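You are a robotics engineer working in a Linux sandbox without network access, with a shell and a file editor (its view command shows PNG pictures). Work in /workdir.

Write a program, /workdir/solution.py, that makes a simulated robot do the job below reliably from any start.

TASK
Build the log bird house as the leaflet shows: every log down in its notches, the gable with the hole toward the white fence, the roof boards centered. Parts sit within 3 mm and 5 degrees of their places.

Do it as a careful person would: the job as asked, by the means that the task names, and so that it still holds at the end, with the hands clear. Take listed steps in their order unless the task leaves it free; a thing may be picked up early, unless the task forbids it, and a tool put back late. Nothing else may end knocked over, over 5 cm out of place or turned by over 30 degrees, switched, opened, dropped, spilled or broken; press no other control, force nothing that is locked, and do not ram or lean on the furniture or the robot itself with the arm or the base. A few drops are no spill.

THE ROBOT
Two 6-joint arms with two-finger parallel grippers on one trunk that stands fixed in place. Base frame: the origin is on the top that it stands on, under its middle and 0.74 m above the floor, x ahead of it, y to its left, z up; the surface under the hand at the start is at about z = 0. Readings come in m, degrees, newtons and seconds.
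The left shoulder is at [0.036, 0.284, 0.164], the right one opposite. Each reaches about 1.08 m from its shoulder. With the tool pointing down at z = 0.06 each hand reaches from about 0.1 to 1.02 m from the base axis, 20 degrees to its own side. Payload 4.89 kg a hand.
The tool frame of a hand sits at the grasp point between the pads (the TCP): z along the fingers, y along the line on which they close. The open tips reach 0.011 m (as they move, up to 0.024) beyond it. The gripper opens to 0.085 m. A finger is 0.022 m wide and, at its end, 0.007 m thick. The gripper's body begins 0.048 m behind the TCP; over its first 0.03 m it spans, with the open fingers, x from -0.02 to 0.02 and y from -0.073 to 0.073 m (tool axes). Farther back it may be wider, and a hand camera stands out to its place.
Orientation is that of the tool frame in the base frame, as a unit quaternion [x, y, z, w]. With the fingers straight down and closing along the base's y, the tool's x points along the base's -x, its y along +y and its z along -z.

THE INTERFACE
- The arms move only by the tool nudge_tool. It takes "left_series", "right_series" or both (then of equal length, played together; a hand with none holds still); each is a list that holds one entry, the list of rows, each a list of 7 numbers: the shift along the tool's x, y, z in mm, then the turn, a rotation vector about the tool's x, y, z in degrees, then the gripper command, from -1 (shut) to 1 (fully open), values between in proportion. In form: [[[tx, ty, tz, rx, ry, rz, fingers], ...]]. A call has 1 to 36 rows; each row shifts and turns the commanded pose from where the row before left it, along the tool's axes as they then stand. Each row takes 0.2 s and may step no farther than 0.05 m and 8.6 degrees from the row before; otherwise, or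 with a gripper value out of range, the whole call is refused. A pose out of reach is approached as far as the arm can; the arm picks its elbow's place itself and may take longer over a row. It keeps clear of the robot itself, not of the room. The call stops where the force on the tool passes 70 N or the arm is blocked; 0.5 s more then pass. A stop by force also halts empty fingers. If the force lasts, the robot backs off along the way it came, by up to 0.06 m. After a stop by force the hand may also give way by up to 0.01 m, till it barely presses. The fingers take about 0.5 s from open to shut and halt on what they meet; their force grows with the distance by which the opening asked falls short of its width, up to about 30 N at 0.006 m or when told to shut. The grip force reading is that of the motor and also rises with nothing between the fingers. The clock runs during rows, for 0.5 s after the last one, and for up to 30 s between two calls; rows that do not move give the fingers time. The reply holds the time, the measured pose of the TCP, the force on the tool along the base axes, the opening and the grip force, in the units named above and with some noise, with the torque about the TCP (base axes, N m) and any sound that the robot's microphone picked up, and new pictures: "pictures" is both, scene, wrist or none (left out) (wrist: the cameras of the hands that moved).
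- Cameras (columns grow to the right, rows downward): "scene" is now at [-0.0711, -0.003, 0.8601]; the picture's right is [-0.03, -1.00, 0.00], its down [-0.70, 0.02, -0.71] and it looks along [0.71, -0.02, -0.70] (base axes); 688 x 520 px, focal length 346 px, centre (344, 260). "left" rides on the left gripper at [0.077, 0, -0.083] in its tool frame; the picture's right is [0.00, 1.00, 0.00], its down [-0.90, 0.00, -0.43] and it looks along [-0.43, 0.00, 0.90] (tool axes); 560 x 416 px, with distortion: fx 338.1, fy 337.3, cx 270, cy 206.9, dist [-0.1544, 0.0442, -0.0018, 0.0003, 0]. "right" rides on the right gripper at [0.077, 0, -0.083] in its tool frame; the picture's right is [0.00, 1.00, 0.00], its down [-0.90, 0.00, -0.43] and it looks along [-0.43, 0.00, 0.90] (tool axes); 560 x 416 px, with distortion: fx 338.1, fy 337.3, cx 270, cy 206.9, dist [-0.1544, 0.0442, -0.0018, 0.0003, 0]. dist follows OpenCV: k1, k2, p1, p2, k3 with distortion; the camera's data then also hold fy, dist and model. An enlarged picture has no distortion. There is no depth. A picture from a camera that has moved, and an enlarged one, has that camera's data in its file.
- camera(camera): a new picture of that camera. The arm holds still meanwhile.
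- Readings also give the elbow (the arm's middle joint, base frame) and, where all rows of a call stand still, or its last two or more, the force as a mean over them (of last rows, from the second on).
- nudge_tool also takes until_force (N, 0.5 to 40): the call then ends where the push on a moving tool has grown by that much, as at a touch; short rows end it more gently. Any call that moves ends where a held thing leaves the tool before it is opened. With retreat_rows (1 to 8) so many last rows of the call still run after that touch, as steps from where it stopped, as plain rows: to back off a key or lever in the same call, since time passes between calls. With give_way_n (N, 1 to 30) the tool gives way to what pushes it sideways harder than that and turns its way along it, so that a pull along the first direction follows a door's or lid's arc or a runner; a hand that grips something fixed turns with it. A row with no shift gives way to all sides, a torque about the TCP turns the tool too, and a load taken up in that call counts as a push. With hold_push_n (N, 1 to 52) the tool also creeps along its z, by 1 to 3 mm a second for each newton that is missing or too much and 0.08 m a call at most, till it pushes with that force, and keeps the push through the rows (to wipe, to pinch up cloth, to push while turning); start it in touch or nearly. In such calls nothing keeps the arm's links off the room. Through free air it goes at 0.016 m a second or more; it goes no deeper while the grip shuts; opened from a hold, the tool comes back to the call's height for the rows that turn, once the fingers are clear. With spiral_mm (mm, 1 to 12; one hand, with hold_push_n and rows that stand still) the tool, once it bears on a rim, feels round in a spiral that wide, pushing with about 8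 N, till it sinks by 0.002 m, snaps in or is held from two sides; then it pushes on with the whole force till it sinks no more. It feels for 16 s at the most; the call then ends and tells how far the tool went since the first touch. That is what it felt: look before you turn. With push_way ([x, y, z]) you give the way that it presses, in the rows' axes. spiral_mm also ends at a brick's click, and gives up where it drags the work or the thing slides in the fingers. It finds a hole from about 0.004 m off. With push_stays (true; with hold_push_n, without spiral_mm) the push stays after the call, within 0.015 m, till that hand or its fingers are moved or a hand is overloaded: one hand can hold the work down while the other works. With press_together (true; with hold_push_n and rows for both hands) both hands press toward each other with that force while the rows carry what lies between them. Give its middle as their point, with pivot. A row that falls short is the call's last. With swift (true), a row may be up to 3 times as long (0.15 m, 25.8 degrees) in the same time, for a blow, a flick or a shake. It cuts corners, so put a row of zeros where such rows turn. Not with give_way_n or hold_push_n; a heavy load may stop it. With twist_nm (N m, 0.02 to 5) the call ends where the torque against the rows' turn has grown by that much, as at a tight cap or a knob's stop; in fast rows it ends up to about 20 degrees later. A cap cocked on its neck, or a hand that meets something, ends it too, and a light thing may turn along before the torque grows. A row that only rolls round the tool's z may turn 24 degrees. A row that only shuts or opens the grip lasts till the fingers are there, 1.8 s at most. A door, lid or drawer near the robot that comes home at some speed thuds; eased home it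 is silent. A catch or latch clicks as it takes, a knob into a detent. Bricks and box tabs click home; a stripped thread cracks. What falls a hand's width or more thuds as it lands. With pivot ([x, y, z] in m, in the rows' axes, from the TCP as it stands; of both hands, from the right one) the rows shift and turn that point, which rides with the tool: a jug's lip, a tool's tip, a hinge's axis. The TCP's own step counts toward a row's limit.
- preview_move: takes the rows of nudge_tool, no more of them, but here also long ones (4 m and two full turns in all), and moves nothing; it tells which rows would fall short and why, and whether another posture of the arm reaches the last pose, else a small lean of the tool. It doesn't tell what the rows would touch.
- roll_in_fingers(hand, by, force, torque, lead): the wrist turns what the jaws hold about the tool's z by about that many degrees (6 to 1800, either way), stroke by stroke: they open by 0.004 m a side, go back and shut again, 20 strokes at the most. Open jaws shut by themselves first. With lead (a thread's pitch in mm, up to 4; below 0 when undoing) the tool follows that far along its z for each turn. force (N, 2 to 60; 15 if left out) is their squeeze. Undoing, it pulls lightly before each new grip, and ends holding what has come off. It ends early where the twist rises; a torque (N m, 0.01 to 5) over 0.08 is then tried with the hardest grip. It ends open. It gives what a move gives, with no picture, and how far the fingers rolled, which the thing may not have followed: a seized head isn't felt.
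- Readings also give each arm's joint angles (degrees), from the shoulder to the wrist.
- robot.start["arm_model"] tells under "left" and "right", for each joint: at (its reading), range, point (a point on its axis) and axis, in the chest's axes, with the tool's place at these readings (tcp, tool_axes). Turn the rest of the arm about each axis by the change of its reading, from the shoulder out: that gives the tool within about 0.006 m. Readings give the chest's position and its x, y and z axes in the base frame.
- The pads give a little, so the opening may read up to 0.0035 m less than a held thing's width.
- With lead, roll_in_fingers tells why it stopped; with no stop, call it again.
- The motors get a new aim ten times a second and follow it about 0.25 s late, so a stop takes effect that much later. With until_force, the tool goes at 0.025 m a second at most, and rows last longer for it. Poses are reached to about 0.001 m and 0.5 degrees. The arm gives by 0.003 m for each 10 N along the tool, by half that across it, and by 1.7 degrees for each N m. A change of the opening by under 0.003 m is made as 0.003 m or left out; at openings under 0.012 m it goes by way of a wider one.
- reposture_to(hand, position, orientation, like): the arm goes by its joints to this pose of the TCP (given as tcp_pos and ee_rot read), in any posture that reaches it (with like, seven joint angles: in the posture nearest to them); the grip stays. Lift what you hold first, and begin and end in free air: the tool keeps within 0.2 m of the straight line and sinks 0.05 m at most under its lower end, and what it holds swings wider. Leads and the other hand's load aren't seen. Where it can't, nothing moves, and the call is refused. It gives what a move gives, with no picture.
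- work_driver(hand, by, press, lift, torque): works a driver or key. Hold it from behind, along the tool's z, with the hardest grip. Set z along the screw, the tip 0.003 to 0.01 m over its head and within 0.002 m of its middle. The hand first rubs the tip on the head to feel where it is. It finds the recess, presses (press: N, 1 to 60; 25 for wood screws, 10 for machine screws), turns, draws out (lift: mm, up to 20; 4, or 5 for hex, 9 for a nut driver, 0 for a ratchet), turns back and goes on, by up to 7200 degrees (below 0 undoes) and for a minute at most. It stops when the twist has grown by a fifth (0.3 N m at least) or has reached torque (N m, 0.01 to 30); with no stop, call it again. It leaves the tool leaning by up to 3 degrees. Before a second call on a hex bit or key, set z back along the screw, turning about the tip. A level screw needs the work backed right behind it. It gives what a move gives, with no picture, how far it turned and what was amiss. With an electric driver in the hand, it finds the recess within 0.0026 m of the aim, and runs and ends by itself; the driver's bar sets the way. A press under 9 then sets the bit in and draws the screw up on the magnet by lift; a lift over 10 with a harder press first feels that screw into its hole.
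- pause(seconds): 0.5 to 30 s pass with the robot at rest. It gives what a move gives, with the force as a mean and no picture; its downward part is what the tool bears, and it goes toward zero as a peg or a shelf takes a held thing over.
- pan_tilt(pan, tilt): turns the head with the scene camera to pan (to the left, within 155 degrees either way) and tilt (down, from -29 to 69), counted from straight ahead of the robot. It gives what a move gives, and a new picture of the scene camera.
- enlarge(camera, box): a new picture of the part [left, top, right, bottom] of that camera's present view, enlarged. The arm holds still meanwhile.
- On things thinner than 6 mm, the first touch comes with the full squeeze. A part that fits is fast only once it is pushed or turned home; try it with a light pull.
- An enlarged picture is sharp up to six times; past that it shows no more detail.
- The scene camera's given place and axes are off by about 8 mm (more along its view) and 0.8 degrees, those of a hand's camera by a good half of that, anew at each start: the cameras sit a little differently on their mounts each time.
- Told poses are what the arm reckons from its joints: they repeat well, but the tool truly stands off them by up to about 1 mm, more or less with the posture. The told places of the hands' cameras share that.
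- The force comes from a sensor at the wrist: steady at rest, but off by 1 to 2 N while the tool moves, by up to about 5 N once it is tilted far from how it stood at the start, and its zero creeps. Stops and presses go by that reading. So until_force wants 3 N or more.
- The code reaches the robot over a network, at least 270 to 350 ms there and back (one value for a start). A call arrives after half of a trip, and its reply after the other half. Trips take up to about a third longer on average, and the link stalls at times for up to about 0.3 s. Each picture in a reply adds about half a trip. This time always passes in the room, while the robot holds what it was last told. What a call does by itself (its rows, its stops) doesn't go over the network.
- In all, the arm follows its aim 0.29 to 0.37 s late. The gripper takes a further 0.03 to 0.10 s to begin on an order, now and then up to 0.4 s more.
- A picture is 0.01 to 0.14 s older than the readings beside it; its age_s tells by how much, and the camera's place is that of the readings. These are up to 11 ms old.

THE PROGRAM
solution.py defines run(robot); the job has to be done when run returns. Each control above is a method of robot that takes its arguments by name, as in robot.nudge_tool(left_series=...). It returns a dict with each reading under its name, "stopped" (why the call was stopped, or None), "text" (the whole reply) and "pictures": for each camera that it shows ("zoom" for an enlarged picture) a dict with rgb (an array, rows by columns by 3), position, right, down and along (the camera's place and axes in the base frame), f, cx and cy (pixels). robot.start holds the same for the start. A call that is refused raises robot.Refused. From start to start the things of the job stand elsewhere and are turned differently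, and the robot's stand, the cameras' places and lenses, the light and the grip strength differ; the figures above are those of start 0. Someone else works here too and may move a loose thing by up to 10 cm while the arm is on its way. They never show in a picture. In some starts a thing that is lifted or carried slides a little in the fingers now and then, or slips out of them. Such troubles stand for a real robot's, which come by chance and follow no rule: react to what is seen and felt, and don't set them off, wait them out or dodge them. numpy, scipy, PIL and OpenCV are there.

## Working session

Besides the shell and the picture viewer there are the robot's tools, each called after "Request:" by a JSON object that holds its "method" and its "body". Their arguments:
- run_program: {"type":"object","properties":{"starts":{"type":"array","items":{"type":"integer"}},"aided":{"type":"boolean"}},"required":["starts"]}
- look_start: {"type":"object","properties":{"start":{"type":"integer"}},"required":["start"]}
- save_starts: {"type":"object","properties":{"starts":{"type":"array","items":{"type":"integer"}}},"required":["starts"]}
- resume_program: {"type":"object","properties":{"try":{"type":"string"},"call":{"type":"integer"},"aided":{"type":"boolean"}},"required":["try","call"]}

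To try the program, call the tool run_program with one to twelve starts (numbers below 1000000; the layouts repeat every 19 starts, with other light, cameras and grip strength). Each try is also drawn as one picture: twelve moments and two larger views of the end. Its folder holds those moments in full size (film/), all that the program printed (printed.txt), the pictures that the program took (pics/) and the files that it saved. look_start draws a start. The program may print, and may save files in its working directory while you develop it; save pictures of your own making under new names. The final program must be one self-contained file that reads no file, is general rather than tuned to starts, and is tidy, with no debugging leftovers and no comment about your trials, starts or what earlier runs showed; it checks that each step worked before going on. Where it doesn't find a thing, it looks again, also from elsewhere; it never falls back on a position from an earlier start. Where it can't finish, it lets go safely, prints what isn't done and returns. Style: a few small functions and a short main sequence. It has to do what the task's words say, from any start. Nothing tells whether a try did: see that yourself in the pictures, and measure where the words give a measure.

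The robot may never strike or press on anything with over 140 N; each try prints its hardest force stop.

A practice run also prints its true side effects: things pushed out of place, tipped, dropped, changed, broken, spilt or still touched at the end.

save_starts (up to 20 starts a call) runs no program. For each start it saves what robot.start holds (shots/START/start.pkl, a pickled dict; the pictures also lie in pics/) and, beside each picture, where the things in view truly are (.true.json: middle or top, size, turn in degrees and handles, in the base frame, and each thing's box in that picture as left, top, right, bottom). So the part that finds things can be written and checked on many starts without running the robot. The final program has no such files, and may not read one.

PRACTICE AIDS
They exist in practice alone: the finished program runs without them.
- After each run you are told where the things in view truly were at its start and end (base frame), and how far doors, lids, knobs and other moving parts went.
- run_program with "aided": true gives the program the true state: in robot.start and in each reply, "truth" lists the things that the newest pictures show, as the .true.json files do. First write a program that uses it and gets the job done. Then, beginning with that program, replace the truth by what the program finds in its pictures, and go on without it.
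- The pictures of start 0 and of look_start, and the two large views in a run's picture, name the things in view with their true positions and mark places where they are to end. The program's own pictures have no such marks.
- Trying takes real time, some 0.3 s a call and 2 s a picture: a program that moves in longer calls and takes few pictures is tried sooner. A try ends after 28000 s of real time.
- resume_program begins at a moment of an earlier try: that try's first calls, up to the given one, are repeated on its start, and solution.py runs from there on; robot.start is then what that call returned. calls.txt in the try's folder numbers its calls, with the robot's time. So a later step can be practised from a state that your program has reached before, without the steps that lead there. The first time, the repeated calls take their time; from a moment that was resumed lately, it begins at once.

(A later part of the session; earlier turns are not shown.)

```bash
cd /workdir; ls runs | tail -15; for r in 192 205 208; do echo == $r; grep -n -A40 "lower roof board call" runs/021_start$r/out.txt | head -150 | cut -c1-200 | head -90; done
```

```text
020_start48
020_start49
020_start65
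021_start190
021_start191
021_start192
021_start193
021_start194
021_start198
021_start201
021_start202
021_start204
021_start205
021_start207
021_start208
== 192
302:lower roof board call 432
303-  cost 2.9 
304-  take left roof board [855.8 314.7   2.7] -30/-8 lean 0
305-    match 0.86 [ 1.79 -0.45  0.1   0.    0.02 -0.11]
306-    width 38.1 None
307-    held 0.91 w 38.1 [-1.4   0.31 -0.79 -0.   -0.03  0.12] [43. 39. 38. 38.]
308-  put left lower roof board [  0. -62. 116.]
309-    held 0.90 w 38.1 [-0.06 -0.06 -0.02 -0.    0.01 -0.02] [41. 29. 25.]
310-    house 0.67 [856.7  32.  174.7] [-0.34  0.16 -0.15]
311-    held 0.93 w 38.1 [-0.02  0.    0.13 -0.   -0.01  0.  ] [45. 38. 34.]
312-    house 0.67 [856.7  32.1 174.8] [-0.62  0.11 -0.17]
313-    down None short 2.3 [ 0.9 -0.8 -0.7]
314-    home short -0.0 [ 0.7 -1.4 -0.9]
315-    house 0.66 [856.6  32.1 174.7] [-0.55  0.12 -0.18]
316-    seated 0.93 [ 0.04 -0.26 -0.12 -0.01 -0.14 -0.38] 79 83
317:lower roof board call 449
318-  cost 10.5 park
319-stand options [11.28 11.28  8.76  8.76]
320-stand options [11.85 11.85 11.85 11.85]
321-stands [(array([ 124.7, -125.6,   -0.1]), np.float64(0.9)), (array([ 537.6, -215.4,  179.8]), np.float64(0.91))]
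322-  take left roof board [846.5 529.9 -70.4] +20/+25 lean 0
323-    match 0.96 [ 0.54 -1.17  0.1  -0.01  0.    0.11]
324-    width 38.1 None
325-    held 0.90 w 38.1 [-0.18  0.19 -0.48 -0.   -0.04  0.07] [35. 29. 29. 29.]
326-  put left lower roof board [  0.  62. 116.]
327-  [call 480 t=1278.2] the left upper arm leant on something, up to 19 N
328-  [call 481 t=1279.3] the left upper arm leant on something, up to 20 N
329-    held 0.96 w 38.1 [ 0.08 -0.    0.1   0.   -0.03 -0.02] [40. 34. 31.]
330-    house 0.75 [857.6  32.4 174.8] [-0.19  0.1  -0.19]
331-  [call 482 t=1281.7] the left upper arm leant on something, up to 20 N
332-    held 0.95 w 38.1 [ 0.11  0.01  0.2   0.   -0.01 -0.03] [40. 33. 31.]
333-    house 0.69 [857.5  32.5 174.8] [-0.12 -0.13 -0.12]
334-  [call 484 t=1286.5] the left upper arm leant on something, up to 14 N
335-    down None short 2.4 [ 1.7 -1.  -1.2]
336-  [call 485 t=1287.9] the left upper arm leant on something, up to 9 N
337-    home short 0.1 [ 1.5 -1.1 -0.1]
338-  [call 487 t=1291.1] the left upper arm leant on something, up to 42 N
339-  [call 488 t=1292.2] the left upper arm leant on something, up to 43 N
340-    house 0.70 [857.3  32.4 174.9] [ 0.07  0.01 -0.19]
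341-    seated 0.94 [ 1.43 -0.24 -0.2  -0.01 -0.07 -0.11] 73 74
342-upper roof board call 488
343-  cost 0.3 
344-  take left roof board [906.  390.7   8. ] -10/+0 lean 0
345-  [call 489 t=1300.7] the left upper arm leant on something, up to 43 N
346-    match 0.95 [-0.35 -0.28  0.12  0.01  0.02 -0.09]
347-    width 38.1 None
348-    held 0.90 w 38.1 [ 0.08  0.19 -1.07 -0.   -0.08 -0.04] [39. 36. 32. 32.]
349-  put left upper roof board [  0. -32. 140.]
350-    held 0.91 w 38.1 [-0.04  0.07 -0.54 -0.   -0.03  0.08] [40. 33. 29.]
351-    house 0.70 [857.3  32.5 174.8] [-0.21  0.13 -0.01]
352-    held 0.83 w 38.1 [ 0.01 -0.02  0.2   0.    0.01  0.03] [33. 27. 23.]
353-    house 0.79 [857.   32.9 174.9] [-0.11  0.03 -0.05]
354-    down None short 2.6 [ 0.4 -0.9 -0.7]
355-    home short 0.4 [ 0.6 -0.9  0. ]
356-    house 0.67 [857.   32.4 174.8] [-0.35  0.11 -0.05]
357-    seated 0.87 [-0.07  0.34 -0.53  0.04 -0.09 -0.27] 63 62
== 205
287:lower roof board call 461
288-  cost 4.0 
289-  take left roof board [891.9 293.6   2.3] -30/-16 lean 0
290-    match 0.86 [ 2.62  0.21  0.14  0.01  0.01 -0.03]
291-    width 38.0 None
292-    held 0.87 w 38.0 [-1.69 -0.34 -0.51 -0.   -0.13 -0.5 ] [41. 36. 35. 31.]
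293-  put left lower roof board [  0.  62. 116.]
294-    held 0.93 w 38.0 [ 0.03 -0.03  0.06 -0.   -0.11  0.  ] [47. 43. 41.]
295-    house 0.60 [846.2  29.3  -6.2] [ 0.22 -0.32  0.23]
296-    held 0.95 w 38.0 [ 0.01  0.03 -0.04 -0.   -0.08  0.01] [50. 45. 41.]
297-    house 0.65 [846.   29.5  -6.1] [ 0.13 -0.39  0.3 ]
298-    down None short 2.0 [ 0.2 -2.2 -0.1]
299-    home short 0.1 [ 0.  -2.2 -0.4]
300-    house 0.64 [846.3  29.2  -6.2] [ 0.31 -0.31  0.21]
301-    seated 0.96 [ 0.42 -0.09  0.08  0.03  0.09 -0.13] 84 84
302:lower roof board call 478
303-  cost 7.1 
304-  take left roof board [905.1 230.3   0.1] -30/-25 lean 0
305-    match 0.93 [-0.02  0.39 -0.09 -0.    0.02 -0.04]
306-    width 38.0 None
307-    held 0.91 w 38.0 [ 0.24 -0.   -0.27 -0.   -0.11 -0.18] [51. 45. 40. 40.]
308-  put left lower roof board [  0. -62. 116.]
309-    held 0.92 w 38.0 [-0.06 -0.02  0.07 -0.   -0.07 -0.03] [51. 45. 42.]
310-    house 0.70 [845.6  30.   -6. ] [0.11 0.02 0.16]
311-    held 0.90 w 38.0 [ 0.05 -0.03  0.1   0.   -0.06 -0.02] [50. 44. 40.]
312-    house 0.69 [845.8  29.9  -6. ] [-0.2  -0.03  0.22]
313-    down None short 3.0 [0.2 0.7 0. ]
314-    home short -0.3 [-0.1  0.8 -0.2]
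315-    house 0.68 [845.8  30.3  -6. ] [0.26 0.04 0.09]
316-    seated 0.95 [-0.68  0.19 -0.34 -0.01  0.   -0.12] 82 82
317-upper roof board call 494
318-  cost 5.3 park
319-stand options [10.34 10.34  8.76  8.76]
320-stand options [11.85 11.85 11.85 11.85]
321-stands [(array([ 125.7, -121.2,   -0.1]), np.float64(0.88)), (array([ 540.3, -216.8,  179.7]), np.float64(0.92))]
322-  take left roof board [887.2 518.8   1.2] -10/+0 lean 0
323-    match 0.96 [-1.24 -0.05  0.13  0.    0.01  0.18]
324-    width 38.0 None
325-    held 0.92 w 38.0 [ 0.3   0.07 -0.54 -0.   -0.03 -0.11] [42. 36. 36. 33.]
326-  put left upper roof board [  0.  32. 140.]
327-    held 0.88 w 38.0 [ 0.01 -0.06 -0.18 -0.   -0.02  0.06] [37. 33. 29.]
328-    house 0.71 [845.8  29.4  -6.1] [ 0.19 -0.28  0.16]
329-    held 0.91 w 38.0 [ 0.02 -0.05  0.19  0.    0.01 -0.03] [40. 34. 32.]
330-    house 0.71 [845.4  29.8  -6. ] [-0.3  -0.16  0.28]
331-    down None short 1.9 [-0.4 -2.2 -0.6]
332-    home short -0.3 [-0.1 -2.3 -0.6]
333-    house 0.69 [845.3  29.4  -6.1] [ 0.27 -0.27  0.21]
334-    seated 0.91 [-0.68  0.23 -0.29  0.06  0.08 -0.2 ] 65 63
335-upper roof board call 532
336-  cost 4.7 
337-  take left roof board [888.7 372.7   7. ] -30/-16 lean 0
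338-    match 0.85 [ 2.59 -0.02  0.1   0.    0.03 -0.18]
339-    width 38.0 None
340-    held 0.91 w 38.0 [-1.76 -0.03 -0.46 -0.   -0.04 -0.22] [47. 41. 41. 38.]
341-  set down [650. 160.  90.]
342-loose 3 r [650. 160. -90.] 0.81* gone [] heaps []
== 208
284:lower roof board call 482
285-  cost 1.6 
286-  take left roof board [856.4 298.2   2.8] -30/-8 lean 0
287-    match 0.86 [1.36 0.08 0.01 0.   0.03 0.03]
288-    width 38.1 None
289-    held 0.92 w 38.1 [-1.95 -0.24 -0.39 -0.    0.01 -0.28] [45. 42. 39. 39.]
290-  put left lower roof board [  0.  62. 116.]
291-    held 0.96 w 38.1 [-0.14  0.11  0.08 -0.   -0.    0.11] [48. 42. 37.]
292-    house 0.72 [883.6  38.4   2.2] [ 0.43  0.07 -0.18]
293-    held 0.95 w 38.1 [-0.03  0.02  0.05 -0.    0.01  0.02] [48. 40. 39.]
294-    house 0.73 [883.5  38.5   2.2] [ 0.22  0.08 -0.17]
295-    down None short 1.9 [ 0.3  0.2 -0.4]
296-    home short -0.9 [ 0.4  0.7 -0.5]
297-    house 0.72 [883.6  38.3   2.2] [ 0.25  0.02 -0.13]
298-    seated 0.97 [ 0.81  0.02 -0.4   0.02 -0.16  0.02] 85 85
299:lower roof board call 499
300-  cost 15.1 
301-  take left roof board [847.4 405.3   5.9] -45/-8 lean 0
302-    match 0.87 [ 2.35 -0.56  0.13  0.   -0.   -0.06]
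303-    width 0.0 None
304-Looking again: the left hand missed its part.
305-house again 3 1 0.72 [884.1  38.4   2.1]
306-loose 3 r [905. 232.   2.] 0.84 | r [892. 466.   6.] 0.84* gone [array([850., 405.,   6.])] heaps []
307-    seated 0.88 [ 0.91  0.21 -0.12  0.53 -0.03 -0.13] 185 186
308:lower roof board call 520
309-  cost 15.2 park
310-stand options [10.02 10.02  8.76  8.76]
311-stand options [11.85 11.85 11.85 11.85]
312-stands [(array([ 125.5, -123.1,   -0.1]), np.float64(0.91)), (array([ 542.4, -216.9,  179.6]), np.float64(0.95))]
313-  take left roof board [874.5 541.3  -9.4] +60/+35 lean 0
314-    match 0.96 [ 0.22 -0.85  0.26 -0.   -0.   -0.06]
315-    width 38.1 None
316-    held 0.92 w 38.1 [-0.62 -0.29 -0.31  0.   -0.03  0.12] [47. 42. 42. 38.]
317-  put left lower roof board [  0. -62. 116.]
318-    held 0.97 w 38.1 [-0.01  0.1  -3.28 -0.01 -3.78 -0.16] [46. 27. 26.]
319-    house 0.69 [883.9  39.7   2.2] [-0.6   0.03 -0.08]
320-    held 0.97 w 38.1 [ 0.02  0.02  0.09 -0.   -0.   -0.04] [56. 49. 46.]
321-    house 0.67 [884.   39.7   2.2] [-0.05  0.26 -0.03]
322-    down None short 4.2 [-1.   1.   2.2]
323-    home short 3.5 [-0.8  0.5  5.9]
324-    house 0.67 [884.   39.8   2.4] [-0.36  0.13 -0.06]
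325-    seated 0.95 [-0.89 -0.46  0.48  0.    0.03  0.02] 79 79
326-upper roof board call 559
327-  cost 0.3 
328-  take left roof board [904.8 231.9   2.3] -10/+0 lean 0
329-    match 0.94 [-0.89  0.69  0.3   0.    0.01 -0.09]
330-    width 38.1 None
331-    held 0.91 w 38.1 [ 0.62 -0.01 -0.57  0.   -0.03  0.08] [37. 32. 32. 28.]
332-  put left upper roof board [  0.  32. 140.]
333-    held 0.85 w 38.1 [-0.62 -0.   -0.36  0.   -0.02 -0.05] [32. 25. 23.]
334-    house 0.74 [883.   39.    2.4] [0.67 0.31 0.16]
335-    held 0.90 w 38.1 [ 0.03 -0.16 -0.2   0.   -0.01 -0.03] [38. 35. 32.]
336-    house 0.68 [883.1  38.9   2.3] [0.71 0.27 0.18]
337-    down None short 2.2 [ 0.5  1.  -0.8]
338-    home short -0.1 [ 0.6  0.7 -0.5]
339-    house 0.75 [883.1  38.7   2.4] [0.86 0.27 0.12]
340-    seated 0.90 [-0.24 -0.06 -0.49  0.01  0.    0.12] 57 60
341-upper roof board call 575
342-  cost 10.8 
343-  take left roof board [891.6 466.3   6.3] -60/-25 lean 0
344-    match 0.93 [ 0.42 -0.28  0.08  0.    0.01 -0.07]
345-    width 38.1 None
346-    held 0.90 w 38.1 [ 0.32 -0.68 -0.69 -0.   -0.06 -0.51] [61. 59. 55. 55.]
347-  put left upper roof board [  0. -32. 140.]
348-  [call 583 t=1614.0] the left upper arm leant on something, up to 8 N
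```

```bash
cd /workdir; for d in runs/021_start*; do echo == $d; grep -n -B5 -A6 "missed its part" $d/out.txt | cut -c1-260; done
```

```text
== runs/021_start190
167-short log in layer 3 call 265
168-  cost 1.0 
169-  take right short log [ 718.6 -271.8   -8.9] +0/+25 lean 0
170-    match 0.90 [-0.14  0.81  0.75  0.   -0.01 -0.03]
171-    width 0.0 None
172:Looking again: the right hand missed its part.
173-house again 3 1 0.73 [806.5  30.2   2.8]
174-loose 3 s [ 676. -229.   -5.] 0.87* | l [ 918. -266.    1.] 0.80 | l [ 921. -469.   28.] 0.89 gone [array([ 719., -271.,   -9.])] heaps []
175-    seated 0.71 [ 0.37 -0.47  0.47 -0.06  0.03  0.18] 106 122
176-short log in layer 3 call 286
177-  cost 0.8 
178-  take right short log [ 676.4 -229.2   -4.8] +10/+16 lean 0
== runs/021_start191
120-long log in layer 2 call 196
121-  cost 0.1 
122-  take right long log [ 917.7 -155.1   -3.9] -10/+0 lean 0
123-    match 0.93 [-0.38 -0.39  0.83 -0.   -0.02 -0.1 ]
124-    width 0.0 None
125:Looking again: the right hand missed its part.
126-house again 3 1 0.73 [860.   27.6  -2.8]
127-loose 3 l [ 908. -222.    1.] 0.88 | l [ 956. -109.   -1.] 0.77* | s [ 690. -228.    1.] 0.91 gone [array([ 917., -155.,   -4.])] heaps []
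128-    seated 0.71 [-0.34 -0.45  0.11  0.01 -0.01  0.34] 116 121
129-    seated 0.72 [ 0.7  -0.01  0.5  -0.08 -0.04  0.1 ] 115 129
130-long log in layer 2 call 217
131-  near long log [ 955.6 -109.2   -1.2] 15.8
== runs/021_start192
79-stands [(array([116.4, 113.7,   0.1]), np.float64(0.78)), (array([ 538.8,  214.5, -179.9]), np.float64(0.91))]
80-  take right long log [ 918.7 -108.5   -2.8] +0/-8 lean 0
81-    match 0.88 [ 1.24 -0.27  0.4   0.    0.02 -0.02]
82-  [call 165 t=479.3] stopped in row 7 (right hand): the force on the tool changed by as much as was asked; the commanded pose now lies on the row's line, as far along as the tool got
83-    width 30.1 stopped in row 7 (right hand): the force on the tool changed by as much as was asked; the commanded pose now lies on the row's line, as far along as the tool got
84:Looking again: the right hand missed its part.
85-house again 3 1 0.74 [856.6  32.3 174.9]
86-loose 3 l [ 825. -139.   -4.] 0.85* | s [649.  13.  76.] 0.90 | s [ 712. -176.    2.] 0.85 gone [array([ 920., -109.,   -3.])] heaps []
87-    seated 0.69 [ 0.23  0.07  0.18 -0.04  0.03 -0.02] 118 112
88-long log in layer 1 call 181
89-  cost 0.0 
90-  take right long log [ 898.8 -239.1   -6.9] +0/+0 lean 0
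== runs/021_start193
286-stands [(array([ 126.5, -124.2,   -0.2]), np.float64(0.83)), (array([ 537.8, -215.9,  179.8]), np.float64(0.9))]
287-  take left roof board [989.  117.9  98.3] +20/+45 lean 0
288-    match 0.97 [-17.63  -1.08   0.14  -0.    -0.     0.13]
289-  [call 440 t=1217.5] stopped in row 7 (left hand): the force on the tool changed by as much as was asked; the commanded pose now lies on the row's line, as far along as the tool got
290-    width 47.6 stopped in row 7 (left hand): the force on the tool changed by as much as was asked; the commanded pose now lies on the row's line, as far along as the tool got
291:Looking again: the left hand missed its part.
292-house again 3 1 0.75 [819.7  48.6   1.9]
293-loose 3 r [993. 100. -82.] 0.68 gone [] heaps []
294-    seated 0.73 [ 1.16  0.4  -0.21  0.02  0.02  0.17] 132 130
295-lower roof board call 456
296-  near roof board [993.1  99.9 -81.6] 7.1
297-  cost 8.8 
== runs/021_start194
== runs/021_start198
53-  cost 11.8 
54-  take left long log [1009.8  129.7  -90.2] +10/+16 lean -14
55-    match 0.84 [-0.71 -0.54  0.37 -0.03 -0.    0.  ]
56-  [call 126 t=371.5] stopped in row 6 (left hand): the force on the tool changed by as much as was asked; the commanded pose now lies on the row's line, as far along as the tool got
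57-    width 30.1 stopped in row 6 (left hand): the force on the tool changed by as much as was asked; the commanded pose now lies on the row's line, as far along as the tool got
58:Looking again: the left hand missed its part.
59-house again 3 1 0.71 [795.4  94.3   6.8]
60-    match 0.89 [-1.36 -5.12  0.1  -0.01  0.01  0.39]
61-    match 0.90 [-3.68  1.89  0.03  0.01  0.01 -0.04]
62-    match 0.85 [-12.22   1.08   0.    -0.    -0.01   0.05]
63-    match 0.90 [-1.69 -3.58  0.06 -0.01  0.01  0.18]
64-    match 0.92 [-0.58 -2.97  0.08 -0.01  0.    0.11]
== runs/021_start201
== runs/021_start202
== runs/021_start204
140-stand options [11.85 11.85 11.85 11.85]
141-stands [(array([124.5, 123.6,   0. ]), np.float64(0.81)), (array([ 536.8,  218.1, -179.8]), np.float64(0.92))]
142-  take right long log [997.7  14.8  77. ] +80/+45 lean 0
143-    match 0.87 [-0.28 -0.53  0.12 -0.01 -0.    0.04]
144-    width 0.0 None
145:Looking again: the right hand missed its part.
146-house again 3 1 0.74 [814.7  31.   -0. ]
147-    match 0.91 [ 0.09  1.92 -0.03 -0.09  0.   -0.03]
148-    match 0.88 [-2.46 -0.09 -0.03 -0.01  0.01 -0.03]
149-loose 4 g [656. 222.  32.] 0.86 | g [772. 348. -91.] 0.83 | r [914. 236.   4.] 0.91 | l [ 993. -440.  -83.] 0.79 gone [array([998.,  14.,  77.])] heaps []
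150-      guess 0.49 [984.6   76.36  10.8    0.     0.    76.  ]
151-      guess 0.45 [980.6   60.36  10.8    0.     0.    80.  ]
== runs/021_start205
== runs/021_start207
== runs/021_start208
299-lower roof board call 499
300-  cost 15.1 
301-  take left roof board [847.4 405.3   5.9] -45/-8 lean 0
302-    match 0.87 [ 2.35 -0.56  0.13  0.   -0.   -0.06]
303-    width 0.0 None
304:Looking again: the left hand missed its part.
305-house again 3 1 0.72 [884.1  38.4   2.1]
306-loose 3 r [905. 232.   2.] 0.84 | r [892. 466.   6.] 0.84* gone [array([850., 405.,   6.])] heaps []
307-    seated 0.88 [ 0.91  0.21 -0.12  0.53 -0.03 -0.13] 185 186
308-lower roof board call 520
309-  cost 15.2 park
310-stand options [10.02 10.02  8.76  8.76]
```

```bash
cd /workdir; for d in runs/018_* runs/019_* runs/020_* runs/021_start*; do n=$(grep -c "leant" $d/out.txt 2>/dev/null); if [ "$n" != "0" ]; then echo == $d $n; grep "leant" $d/out.txt | cut -c1-160 | head -12; fi; done; cat dev/hook.py; ls runs/021_start192
```

```text
== runs/018_start33 9
  [call 639 t=1716.9] the left upper arm leant on something, up to 14 N
  [call 640 t=1718.1] the left upper arm leant on something, up to 14 N
  [call 641 t=1723.8] the left upper arm leant on something, up to 14 N
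  [call 673 t=1798.9] the left upper arm leant on something, up to 38 N
  [call 674 t=1800.1] the left upper arm leant on something, up to 38 N
  [call 675 t=1802.8] the left upper arm leant on something, up to 38 N
  [call 682 t=1816.0] the left upper arm leant on something, up to 17 N
  [call 683 t=1817.3] the left upper arm leant on something, up to 18 N
  [call 684 t=1823.0] the left upper arm leant on something, up to 19 N
== runs/019_start21 2
  [call 83 t=274.9] the right upper arm leant on something, up to 10 N | stopped in row 11 (right hand): the force on the tool changed by as much as was asked; 
  [call 87 t=283.0] the right upper arm leant on something, up to 5 N
== runs/019_start28 3
  [call 172 t=510.4] the right upper arm leant on something, up to 4 N
  [call 173 t=511.8] the right upper arm leant on something, up to 5 N
  [call 174 t=513.7] the right upper arm leant on something, up to 5 N
== runs/019_start36 1
  [call 124 t=376.7] the right upper arm leant on something, up to 8 N
== runs/020_start38 7
  [call 249 t=754.1] the right upper arm leant on something, up to 21 N
  [call 250 t=755.2] the right upper arm leant on something, up to 17 N
  [call 251 t=757.4] the right upper arm leant on something, up to 19 N
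  [call 252 t=758.5] the right upper arm leant on something, up to 14 N
  [call 253 t=762.1] the right upper arm leant on something, up to 20 N
  [call 254 t=763.5] the right upper arm leant on something, up to 15 N
  [call 255 t=764.9] the right upper arm leant on something, up to 5 N
== runs/020_start40 3
  [call 134 t=434.9] the right upper arm leant on something, up to 7 N
  [call 135 t=436.1] the right upper arm leant on something, up to 6 N
  [call 136 t=439.6] the right upper arm leant on something, up to 13 N
== runs/020_start41 3
  [call 638 t=1738.5] the right upper arm leant on something, up to 5 N
  [call 639 t=1739.7] the right upper arm leant on something, up to 5 N
  [call 640 t=1747.6] the right upper arm leant on something, up to 5 N
== runs/020_start45 11
  [call 198 t=534.1] the right upper arm leant on something, up to 31 N
  [call 199 t=535.3] the right upper arm leant on something, up to 21 N
  [call 200 t=539.0] the right upper arm leant on something, up to 19 N
  [call 201 t=540.4] the right upper arm leant on something, up to 15 N
  [call 202 t=541.8] the right upper arm leant on something, up to 11 N
  [call 203 t=543.8] the right upper arm leant on something, up to 10 N
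  [call 204 t=544.9] the right upper arm leant on something, up to 6 N
  [call 205 t=550.4] the right upper arm leant on something, up to 8 N
  [call 262 t=688.1] the right upper arm leant on something, up to 14 N
  [call 263 t=689.3] the right upper arm leant on something, up to 9 N
  [call 264 t=693.0] the right upper arm leant on something, up to 11 N
== runs/020_start47 3
  [call 170 t=477.7] the right upper arm leant on something, up to 9 N
  [call 171 t=479.0] the right upper arm leant on something, up to 6 N
  [call 172 t=480.9] the right upper arm leant on something, up to 6 N
== runs/021_start190 3
  [call 176 t=509.0] the left upper arm leant on something, up to 6 N
  [call 177 t=510.4] the left upper arm leant on something, up to 6 N
  [call 178 t=512.4] the left upper arm leant on something, up to 5 N
== runs/021_start192 12
  [call 77 t=234.3] the right upper arm leant on something, up to 7 N
  [call 78 t=235.4] the right upper arm leant on something, up to 5 N
  [call 79 t=238.9] the right upper arm leant on something, up to 6 N
  [call 81 t=241.5] the right upper arm leant on something, up to 4 N
  [call 480 t=1278.2] the left upper arm leant on something, up to 19 N
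  [call 481 t=1279.3] the left upper arm leant on something, up to 20 N
  [call 482 t=1281.7] the left upper arm leant on something, up to 20 N
  [call 484 t=1286.5] the left upper arm leant on something, up to 14 N
  [call 485 t=1287.9] the left upper arm leant on something, up to 9 N
  [call 487 t=1291.1] the left upper arm leant on something, up to 42 N
  [call 488 t=1292.2] the left upper arm leant on something, up to 43 N
  [call 489 t=1300.7] the left upper arm leant on something, up to 43 N
== runs/021_start202 6
  [call 414 t=1102.0] the left upper arm leant on something, up to 15 N
  [call 415 t=1103.1] the left upper arm leant on something, up to 11 N
  [call 416 t=1105.5] the left upper arm leant on something, up to 11 N
  [call 421 t=1115.5] the left upper arm leant on something, up to 24 N
  [call 422 t=1116.6] the left upper arm leant on something, up to 24 N
  [call 423 t=1125.1] the left upper arm leant on something, up to 24 N
== runs/021_start207 4
  [call 95 t=275.1] the right upper arm leant on something, up to 17 N
  [call 96 t=276.5] the right upper arm leant on something, up to 17 N
  [call 97 t=278.4] the right upper arm leant on something, up to 16 N
  [call 98 t=280.4] the right upper arm leant on something, up to 17 N
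== runs/021_start208 6
  [call 583 t=1614.0] the left upper arm leant on something, up to 8 N
  [call 584 t=1615.3] the left upper arm leant on something, up to 8 N
  [call 585 t=1617.8] the left upper arm leant on something, up to 8 N
  [call 590 t=1627.6] the left upper arm leant on something, up to 23 N
  [call 591 t=1628.8] the left upper arm leant on something, up to 24 N
  [call 592 t=1635.8] the left upper arm leant on something, up to 24 N


# ---------------------------------------------------------------- dev only
import pickle as _pickle


class _Recorder:
    def __init__(self, robot):
        self._robot, self.start, self.Refused = robot, robot.start, robot.Refused
        self._file = open('log.pkl', 'wb')
        self._n = 0
        self._save('start', {}, robot.start)

    def _save(self, name, args, reply):
        slim = dict(reply)
        slim['pictures'] = {c: {k: v for k, v in p.items() if k != 'rgb'} for c, p in reply.get('pictures', {}).items()}
        _pickle.dump((name, args, slim), self._file)
        self._file.flush()

    def __getattr__(self, name):
        def call(**args):
            reply = getattr(self._robot, name)(**args)
            self._n += 1
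            self._save(name, args, reply)
            text = reply.get('text', '')
            odd = [l for l in text.split('\n') if any(w in l for w in ('leant', 'stopped', 'thud', 'sound', 'short', 'heard'))]
            if odd:
                print('  [call %d t=%s] %s' % (self._n, reply.get('t'), ' | '.join(odd)))
            return reply
        return call


def xyyaw(p):
    return np.array([p[0, 3] * 1000, p[1, 3] * 1000, np.degrees(np.arctan2(p[1, 0], p[0, 0]))]).round(1)


def dump(bench, name='state.pkl', **more):
    _pickle.dump(dict(**more, floor=bench.floor, stands=bench.stands, homes=bench.homes, built=[(p.name, p.pose) for p in bench.built], rail=[p for _, p in bench.rail], mounts={a.side: a.mount for a in bench.arms}, offsets={a.side: a.offset for a in bench.arms}, arms={a.side: (a.pose, a.asked, a.bias) for a in bench.arms},
                      loose=[(p.kind.name, p.pose, p.hole, p.ring, p.perched) for p in bench.loose]), open(name, 'wb'))


def descr(kind, grasp):
    G = grasp.tool
    z = G[:3, 2] @ grasp.way
    s = G[0, 3] + G[0, 2] * (-((G[:3, 3] - UP * (0.03 if kind is GABLE_END else 0)) @ grasp.way) / z)
    return '%+d/%+d%s' % (round(s * 1000), round(np.degrees(np.arcsin(-G[0, 2]))), '' if grasp.way[2] > 0.99 else '/r%d' % round(np.degrees(np.arctan2(-grasp.way[1], grasp.way[2]))))


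_notes = itertools.count()


def note(name, view, fits):
    im = cv2.resize(view.rgb.clip(0, 255).astype(np.uint8), None, fx=2, fy=2, interpolation=cv2.INTER_CUBIC)
    for fit, good in zip(fits, ((0, 255, 255), (0, 255, 0), (255, 255, 0))):
        for o in fit.outlines:
            if o.view is view:
                for p, f, c in zip(o.pixels, *o.nearest_edges(1.2)):
                    q = (p + 0.5) * 2 - 0.5
                    cv2.circle(im, (int(q[0] * 16), int(q[1] * 16)), 20, good if abs(f) < 1 and c > 0.5 else (255, 0, 0), -1, cv2.LINE_AA, 4)
    cv2.imwrite('n%03d_%s.jpg' % (next(_notes), name), im[:, :, ::-1])


_look = Arm.look


def _tagged(self):
    view = _look(self)
    view.tag = (ROBOT._n, self.side, self.mount, self.offset, self.width)
    return view


Arm.look = _tagged


def keep(name, views, kind, spot, bench):
    dump(bench, '%s%d_%s.pkl' % (name, ROBOT._n, kind.name.split()[0]), views=[v.tag for v in views], kind=kind.name, spot=spot)


_run = run
_print, _out = print, open('out.txt', 'w')


def print(*args):
    text = ' '.join(map(str, args))
    _out.write(text + '\n')
    _out.flush()
    if text[:1].isupper():
        _print(text[:200])


def run(robot):
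    np.set_printoptions(precision=2, suppress=True, linewidth=170)
    global ROBOT
    ROBOT = _Recorder(robot)
    _run(ROBOT)
calls.txt
film
film.png
log.pkl
n000_take.jpg
n001_held.jpg
n002_held.jpg
n003_house.jpg
n004_held.jpg
n005_house.jpg
n006_house.jpg
n007_seated.jpg
n008_take.jpg
n009_held.jpg
n010_held.jpg
n011_house.jpg
n012_held.jpg
n013_house.jpg
n014_house.jpg
n015_seated.jpg
n016_take.jpg
n017_held.jpg
n018_held.jpg
n019_house.jpg
n020_held.jpg
n021_house.jpg
n022_house.jpg
n023_seated.jpg
n024_take.jpg
n025_seated.jpg
n026_take.jpg
n027_held.jpg
n028_held.jpg
n029_house.jpg
n030_held.jpg
n031_house.jpg
n032_held.jpg
n033_house.jpg
n034_house.jpg
n035_seated.jpg
n036_take.jpg
n037_held.jpg
n038_held.jpg
n039_house.jpg
n040_held.jpg
n041_house.jpg
n042_house.jpg
n043_seated.jpg
n044_take.jpg
n045_held.jpg
n046_held.jpg
n047_house.jpg
n048_held.jpg
n049_house.jpg
n050_house.jpg
n051_seated.jpg
n052_take.jpg
n053_held.jpg
n054_held.jpg
n055_house.jpg
n056_held.jpg
n057_house.jpg
n058_house.jpg
n059_seated.jpg
n060_take.jpg
n061_held.jpg
n062_held.jpg
n063_house.jpg
n064_held.jpg
n065_house.jpg
n066_house.jpg
n067_seated.jpg
n068_take.jpg
n069_held.jpg
n070_held.jpg
n071_house.jpg
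n072_held.jpg
n073_house.jpg
n074_house.jpg
n075_seated.jpg
n076_take.jpg
n077_held.jpg
n078_held.jpg
n079_house.jpg
n080_held.jpg
n081_house.jpg
n082_house.jpg
n083_seated.jpg
n084_take.jpg
n085_held.jpg
n086_held.jpg
n087_house.jpg
n088_held.jpg
n089_house.jpg
n090_house.jpg
n091_seated.jpg
n092_take.jpg
n093_held.jpg
n094_held.jpg
n095_house.jpg
n096_held.jpg
n097_house.jpg
n098_house.jpg
n099_seated.jpg
n100_take.jpg
n101_held.jpg
n102_held.jpg
n103_house.jpg
n104_held.jpg
n105_house.jpg
n106_house.jpg
n107_seated.jpg
n108_take.jpg
n109_held.jpg
n110_take.jpg
n111_seated.jpg
n112_take.jpg
n113_held.jpg
n114_held.jpg
n115_held.jpg
n116_take.jpg
n117_held.jpg
n118_held.jpg
n119_house.jpg
n120_held.jpg
n121_house.jpg
n122_house.jpg
n123_seated.jpg
n124_take.jpg
n125_held.jpg
n126_held.jpg
n127_house.jpg
n128_held.jpg
n129_house.jpg
n130_held.jpg
n131_house.jpg
n132_house.jpg
n133_seated.jpg
n134_take.jpg
n135_held.jpg
n136_held.jpg
n137_house.jpg
n138_held.jpg
n139_house.jpg
n140_house.jpg
n141_seated.jpg
n142_take.jpg
n143_held.jpg
n144_held.jpg
n145_house.jpg
n146_held.jpg
n147_house.jpg
n148_house.jpg
n149_seated.jpg
n150_take.jpg
n151_held.jpg
n152_held.jpg
n153_house.jpg
n154_held.jpg
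n155_house.jpg
n156_house.jpg
n157_seated.jpg
n158_take.jpg
n159_held.jpg
n160_take.jpg
n161_held.jpg
n162_held.jpg
n163_house.jpg
n164_held.jpg
n165_house.jpg
n166_house.jpg
n167_seated.jpg
n168_seated.jpg
n169_seated.jpg
n170_seated.jpg
n171_seated.jpg
out.txt
pics
printed.txt
solution.py
state.pkl
state121.pkl
state137.pkl
state181.pkl
state200.pkl
state216.pkl
state232.pkl
state248.pkl
state264.pkl
state280.pkl
state296.pkl
state312.pkl
state328.pkl
state345.pkl
state369.pkl
state397.pkl
state413.pkl
state432.pkl
state449.pkl
state488.pkl
state504.pkl
state522.pkl
state66.pkl
state83.pkl
```

```bash
cd /workdir; cat dev/calls.py dev/rec.py; cat runs/021_start192/calls.txt | sed -n 470,495p | cut -c1-250; cat runs/021_start192/printed.txt | tail -20 | cut -c1-300
```

```text
exec(open('/workdir/dev/svy.py').read())
np.set_printoptions(precision=2,suppress=True,linewidth=200)
run=sys.argv[1]; f=open(f'/workdir/runs/{run}/log.pkl','rb'); L=[]
while True:
    try: L.append(pickle.load(f))
    except EOFError: break
for k in range(int(sys.argv[2]),int(sys.argv[3])+1):
    name,a,r=L[k]; side='left' if 'left_series' in a else 'right'
    R=rows_of(L,k,side); T=tcp(r,side)
    print(k,side,'rows',len(R)-1,'g %.2f'%a[side+'_series'][0][-1][6],'goal',(R[-1][:3,3]*1000).round(),'at',(T[:3,3]*1000).round(),'z',T[:3,2],'y',T[:3,1],'w',r[side+'_gripper_width'],'F',r[side+'_contact_force'])
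    if len(sys.argv)>4: print('     ',[l for l in r['text'].split('\n') if ':' not in l[:25] or 'stopped' in l or 'heard' in l])
import pickle,glob,cv2
def load_log(run):
    d=f'/workdir/runs/{run}'
    out=[]
    with open(d+'/log.pkl','rb') as f:
        while True:
            try: out.append(pickle.load(f))
            except EOFError: break
    files={}
    for p in sorted(glob.glob(d+'/pics/*.png'),key=lambda p:int(p.split('/')[-1].split('_')[0])):
        files.setdefault(p.split('_')[-1][:-4],[]).append(p)
    class Pic(dict):
        def __missing__(self,k):
            if k=='rgb': return cv2.imread(self['file'])[:,:,::-1].copy()
            raise KeyError(k)
    for name,args,r in out:
        for c in r['pictures']:
            r['pictures'][c]=Pic(r['pictures'][c]); r['pictures'][c]['file']=files[c].pop(0) if files.get(c) else None
    return out
470 1246.1 s nudge_tool
471 1250.0 s nudge_tool
472 1254.8 s nudge_tool
473 1255.9 s nudge_tool
474 1257.5 s nudge_tool
475 1261.1 s nudge_tool
476 1263.0 s nudge_tool
477 1264.9 s nudge_tool
478 1266.0 s nudge_tool
479 1275.4 s nudge_tool
480 1278.2 s nudge_tool
481 1279.3 s nudge_tool
482 1281.7 s nudge_tool
483 1282.8 s nudge_tool
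484 1286.5 s nudge_tool
485 1287.9 s nudge_tool
486 1289.2 s nudge_tool
487 1291.1 s nudge_tool
488 1292.2 s nudge_tool
489 1300.7 s nudge_tool
490 1301.8 s nudge_tool
491 1303.4 s nudge_tool
492 1307.0 s nudge_tool
493 1308.9 s nudge_tool
494 1310.8 s nudge_tool
495 1311.9 s nudge_tool
Looking again: the right hand missed its part.
Looking again: the right arm did not get through (stopped in row 8 (right hand): the held thing left the tool; the commanded pose is now the measured one).
The bird house is built.
```

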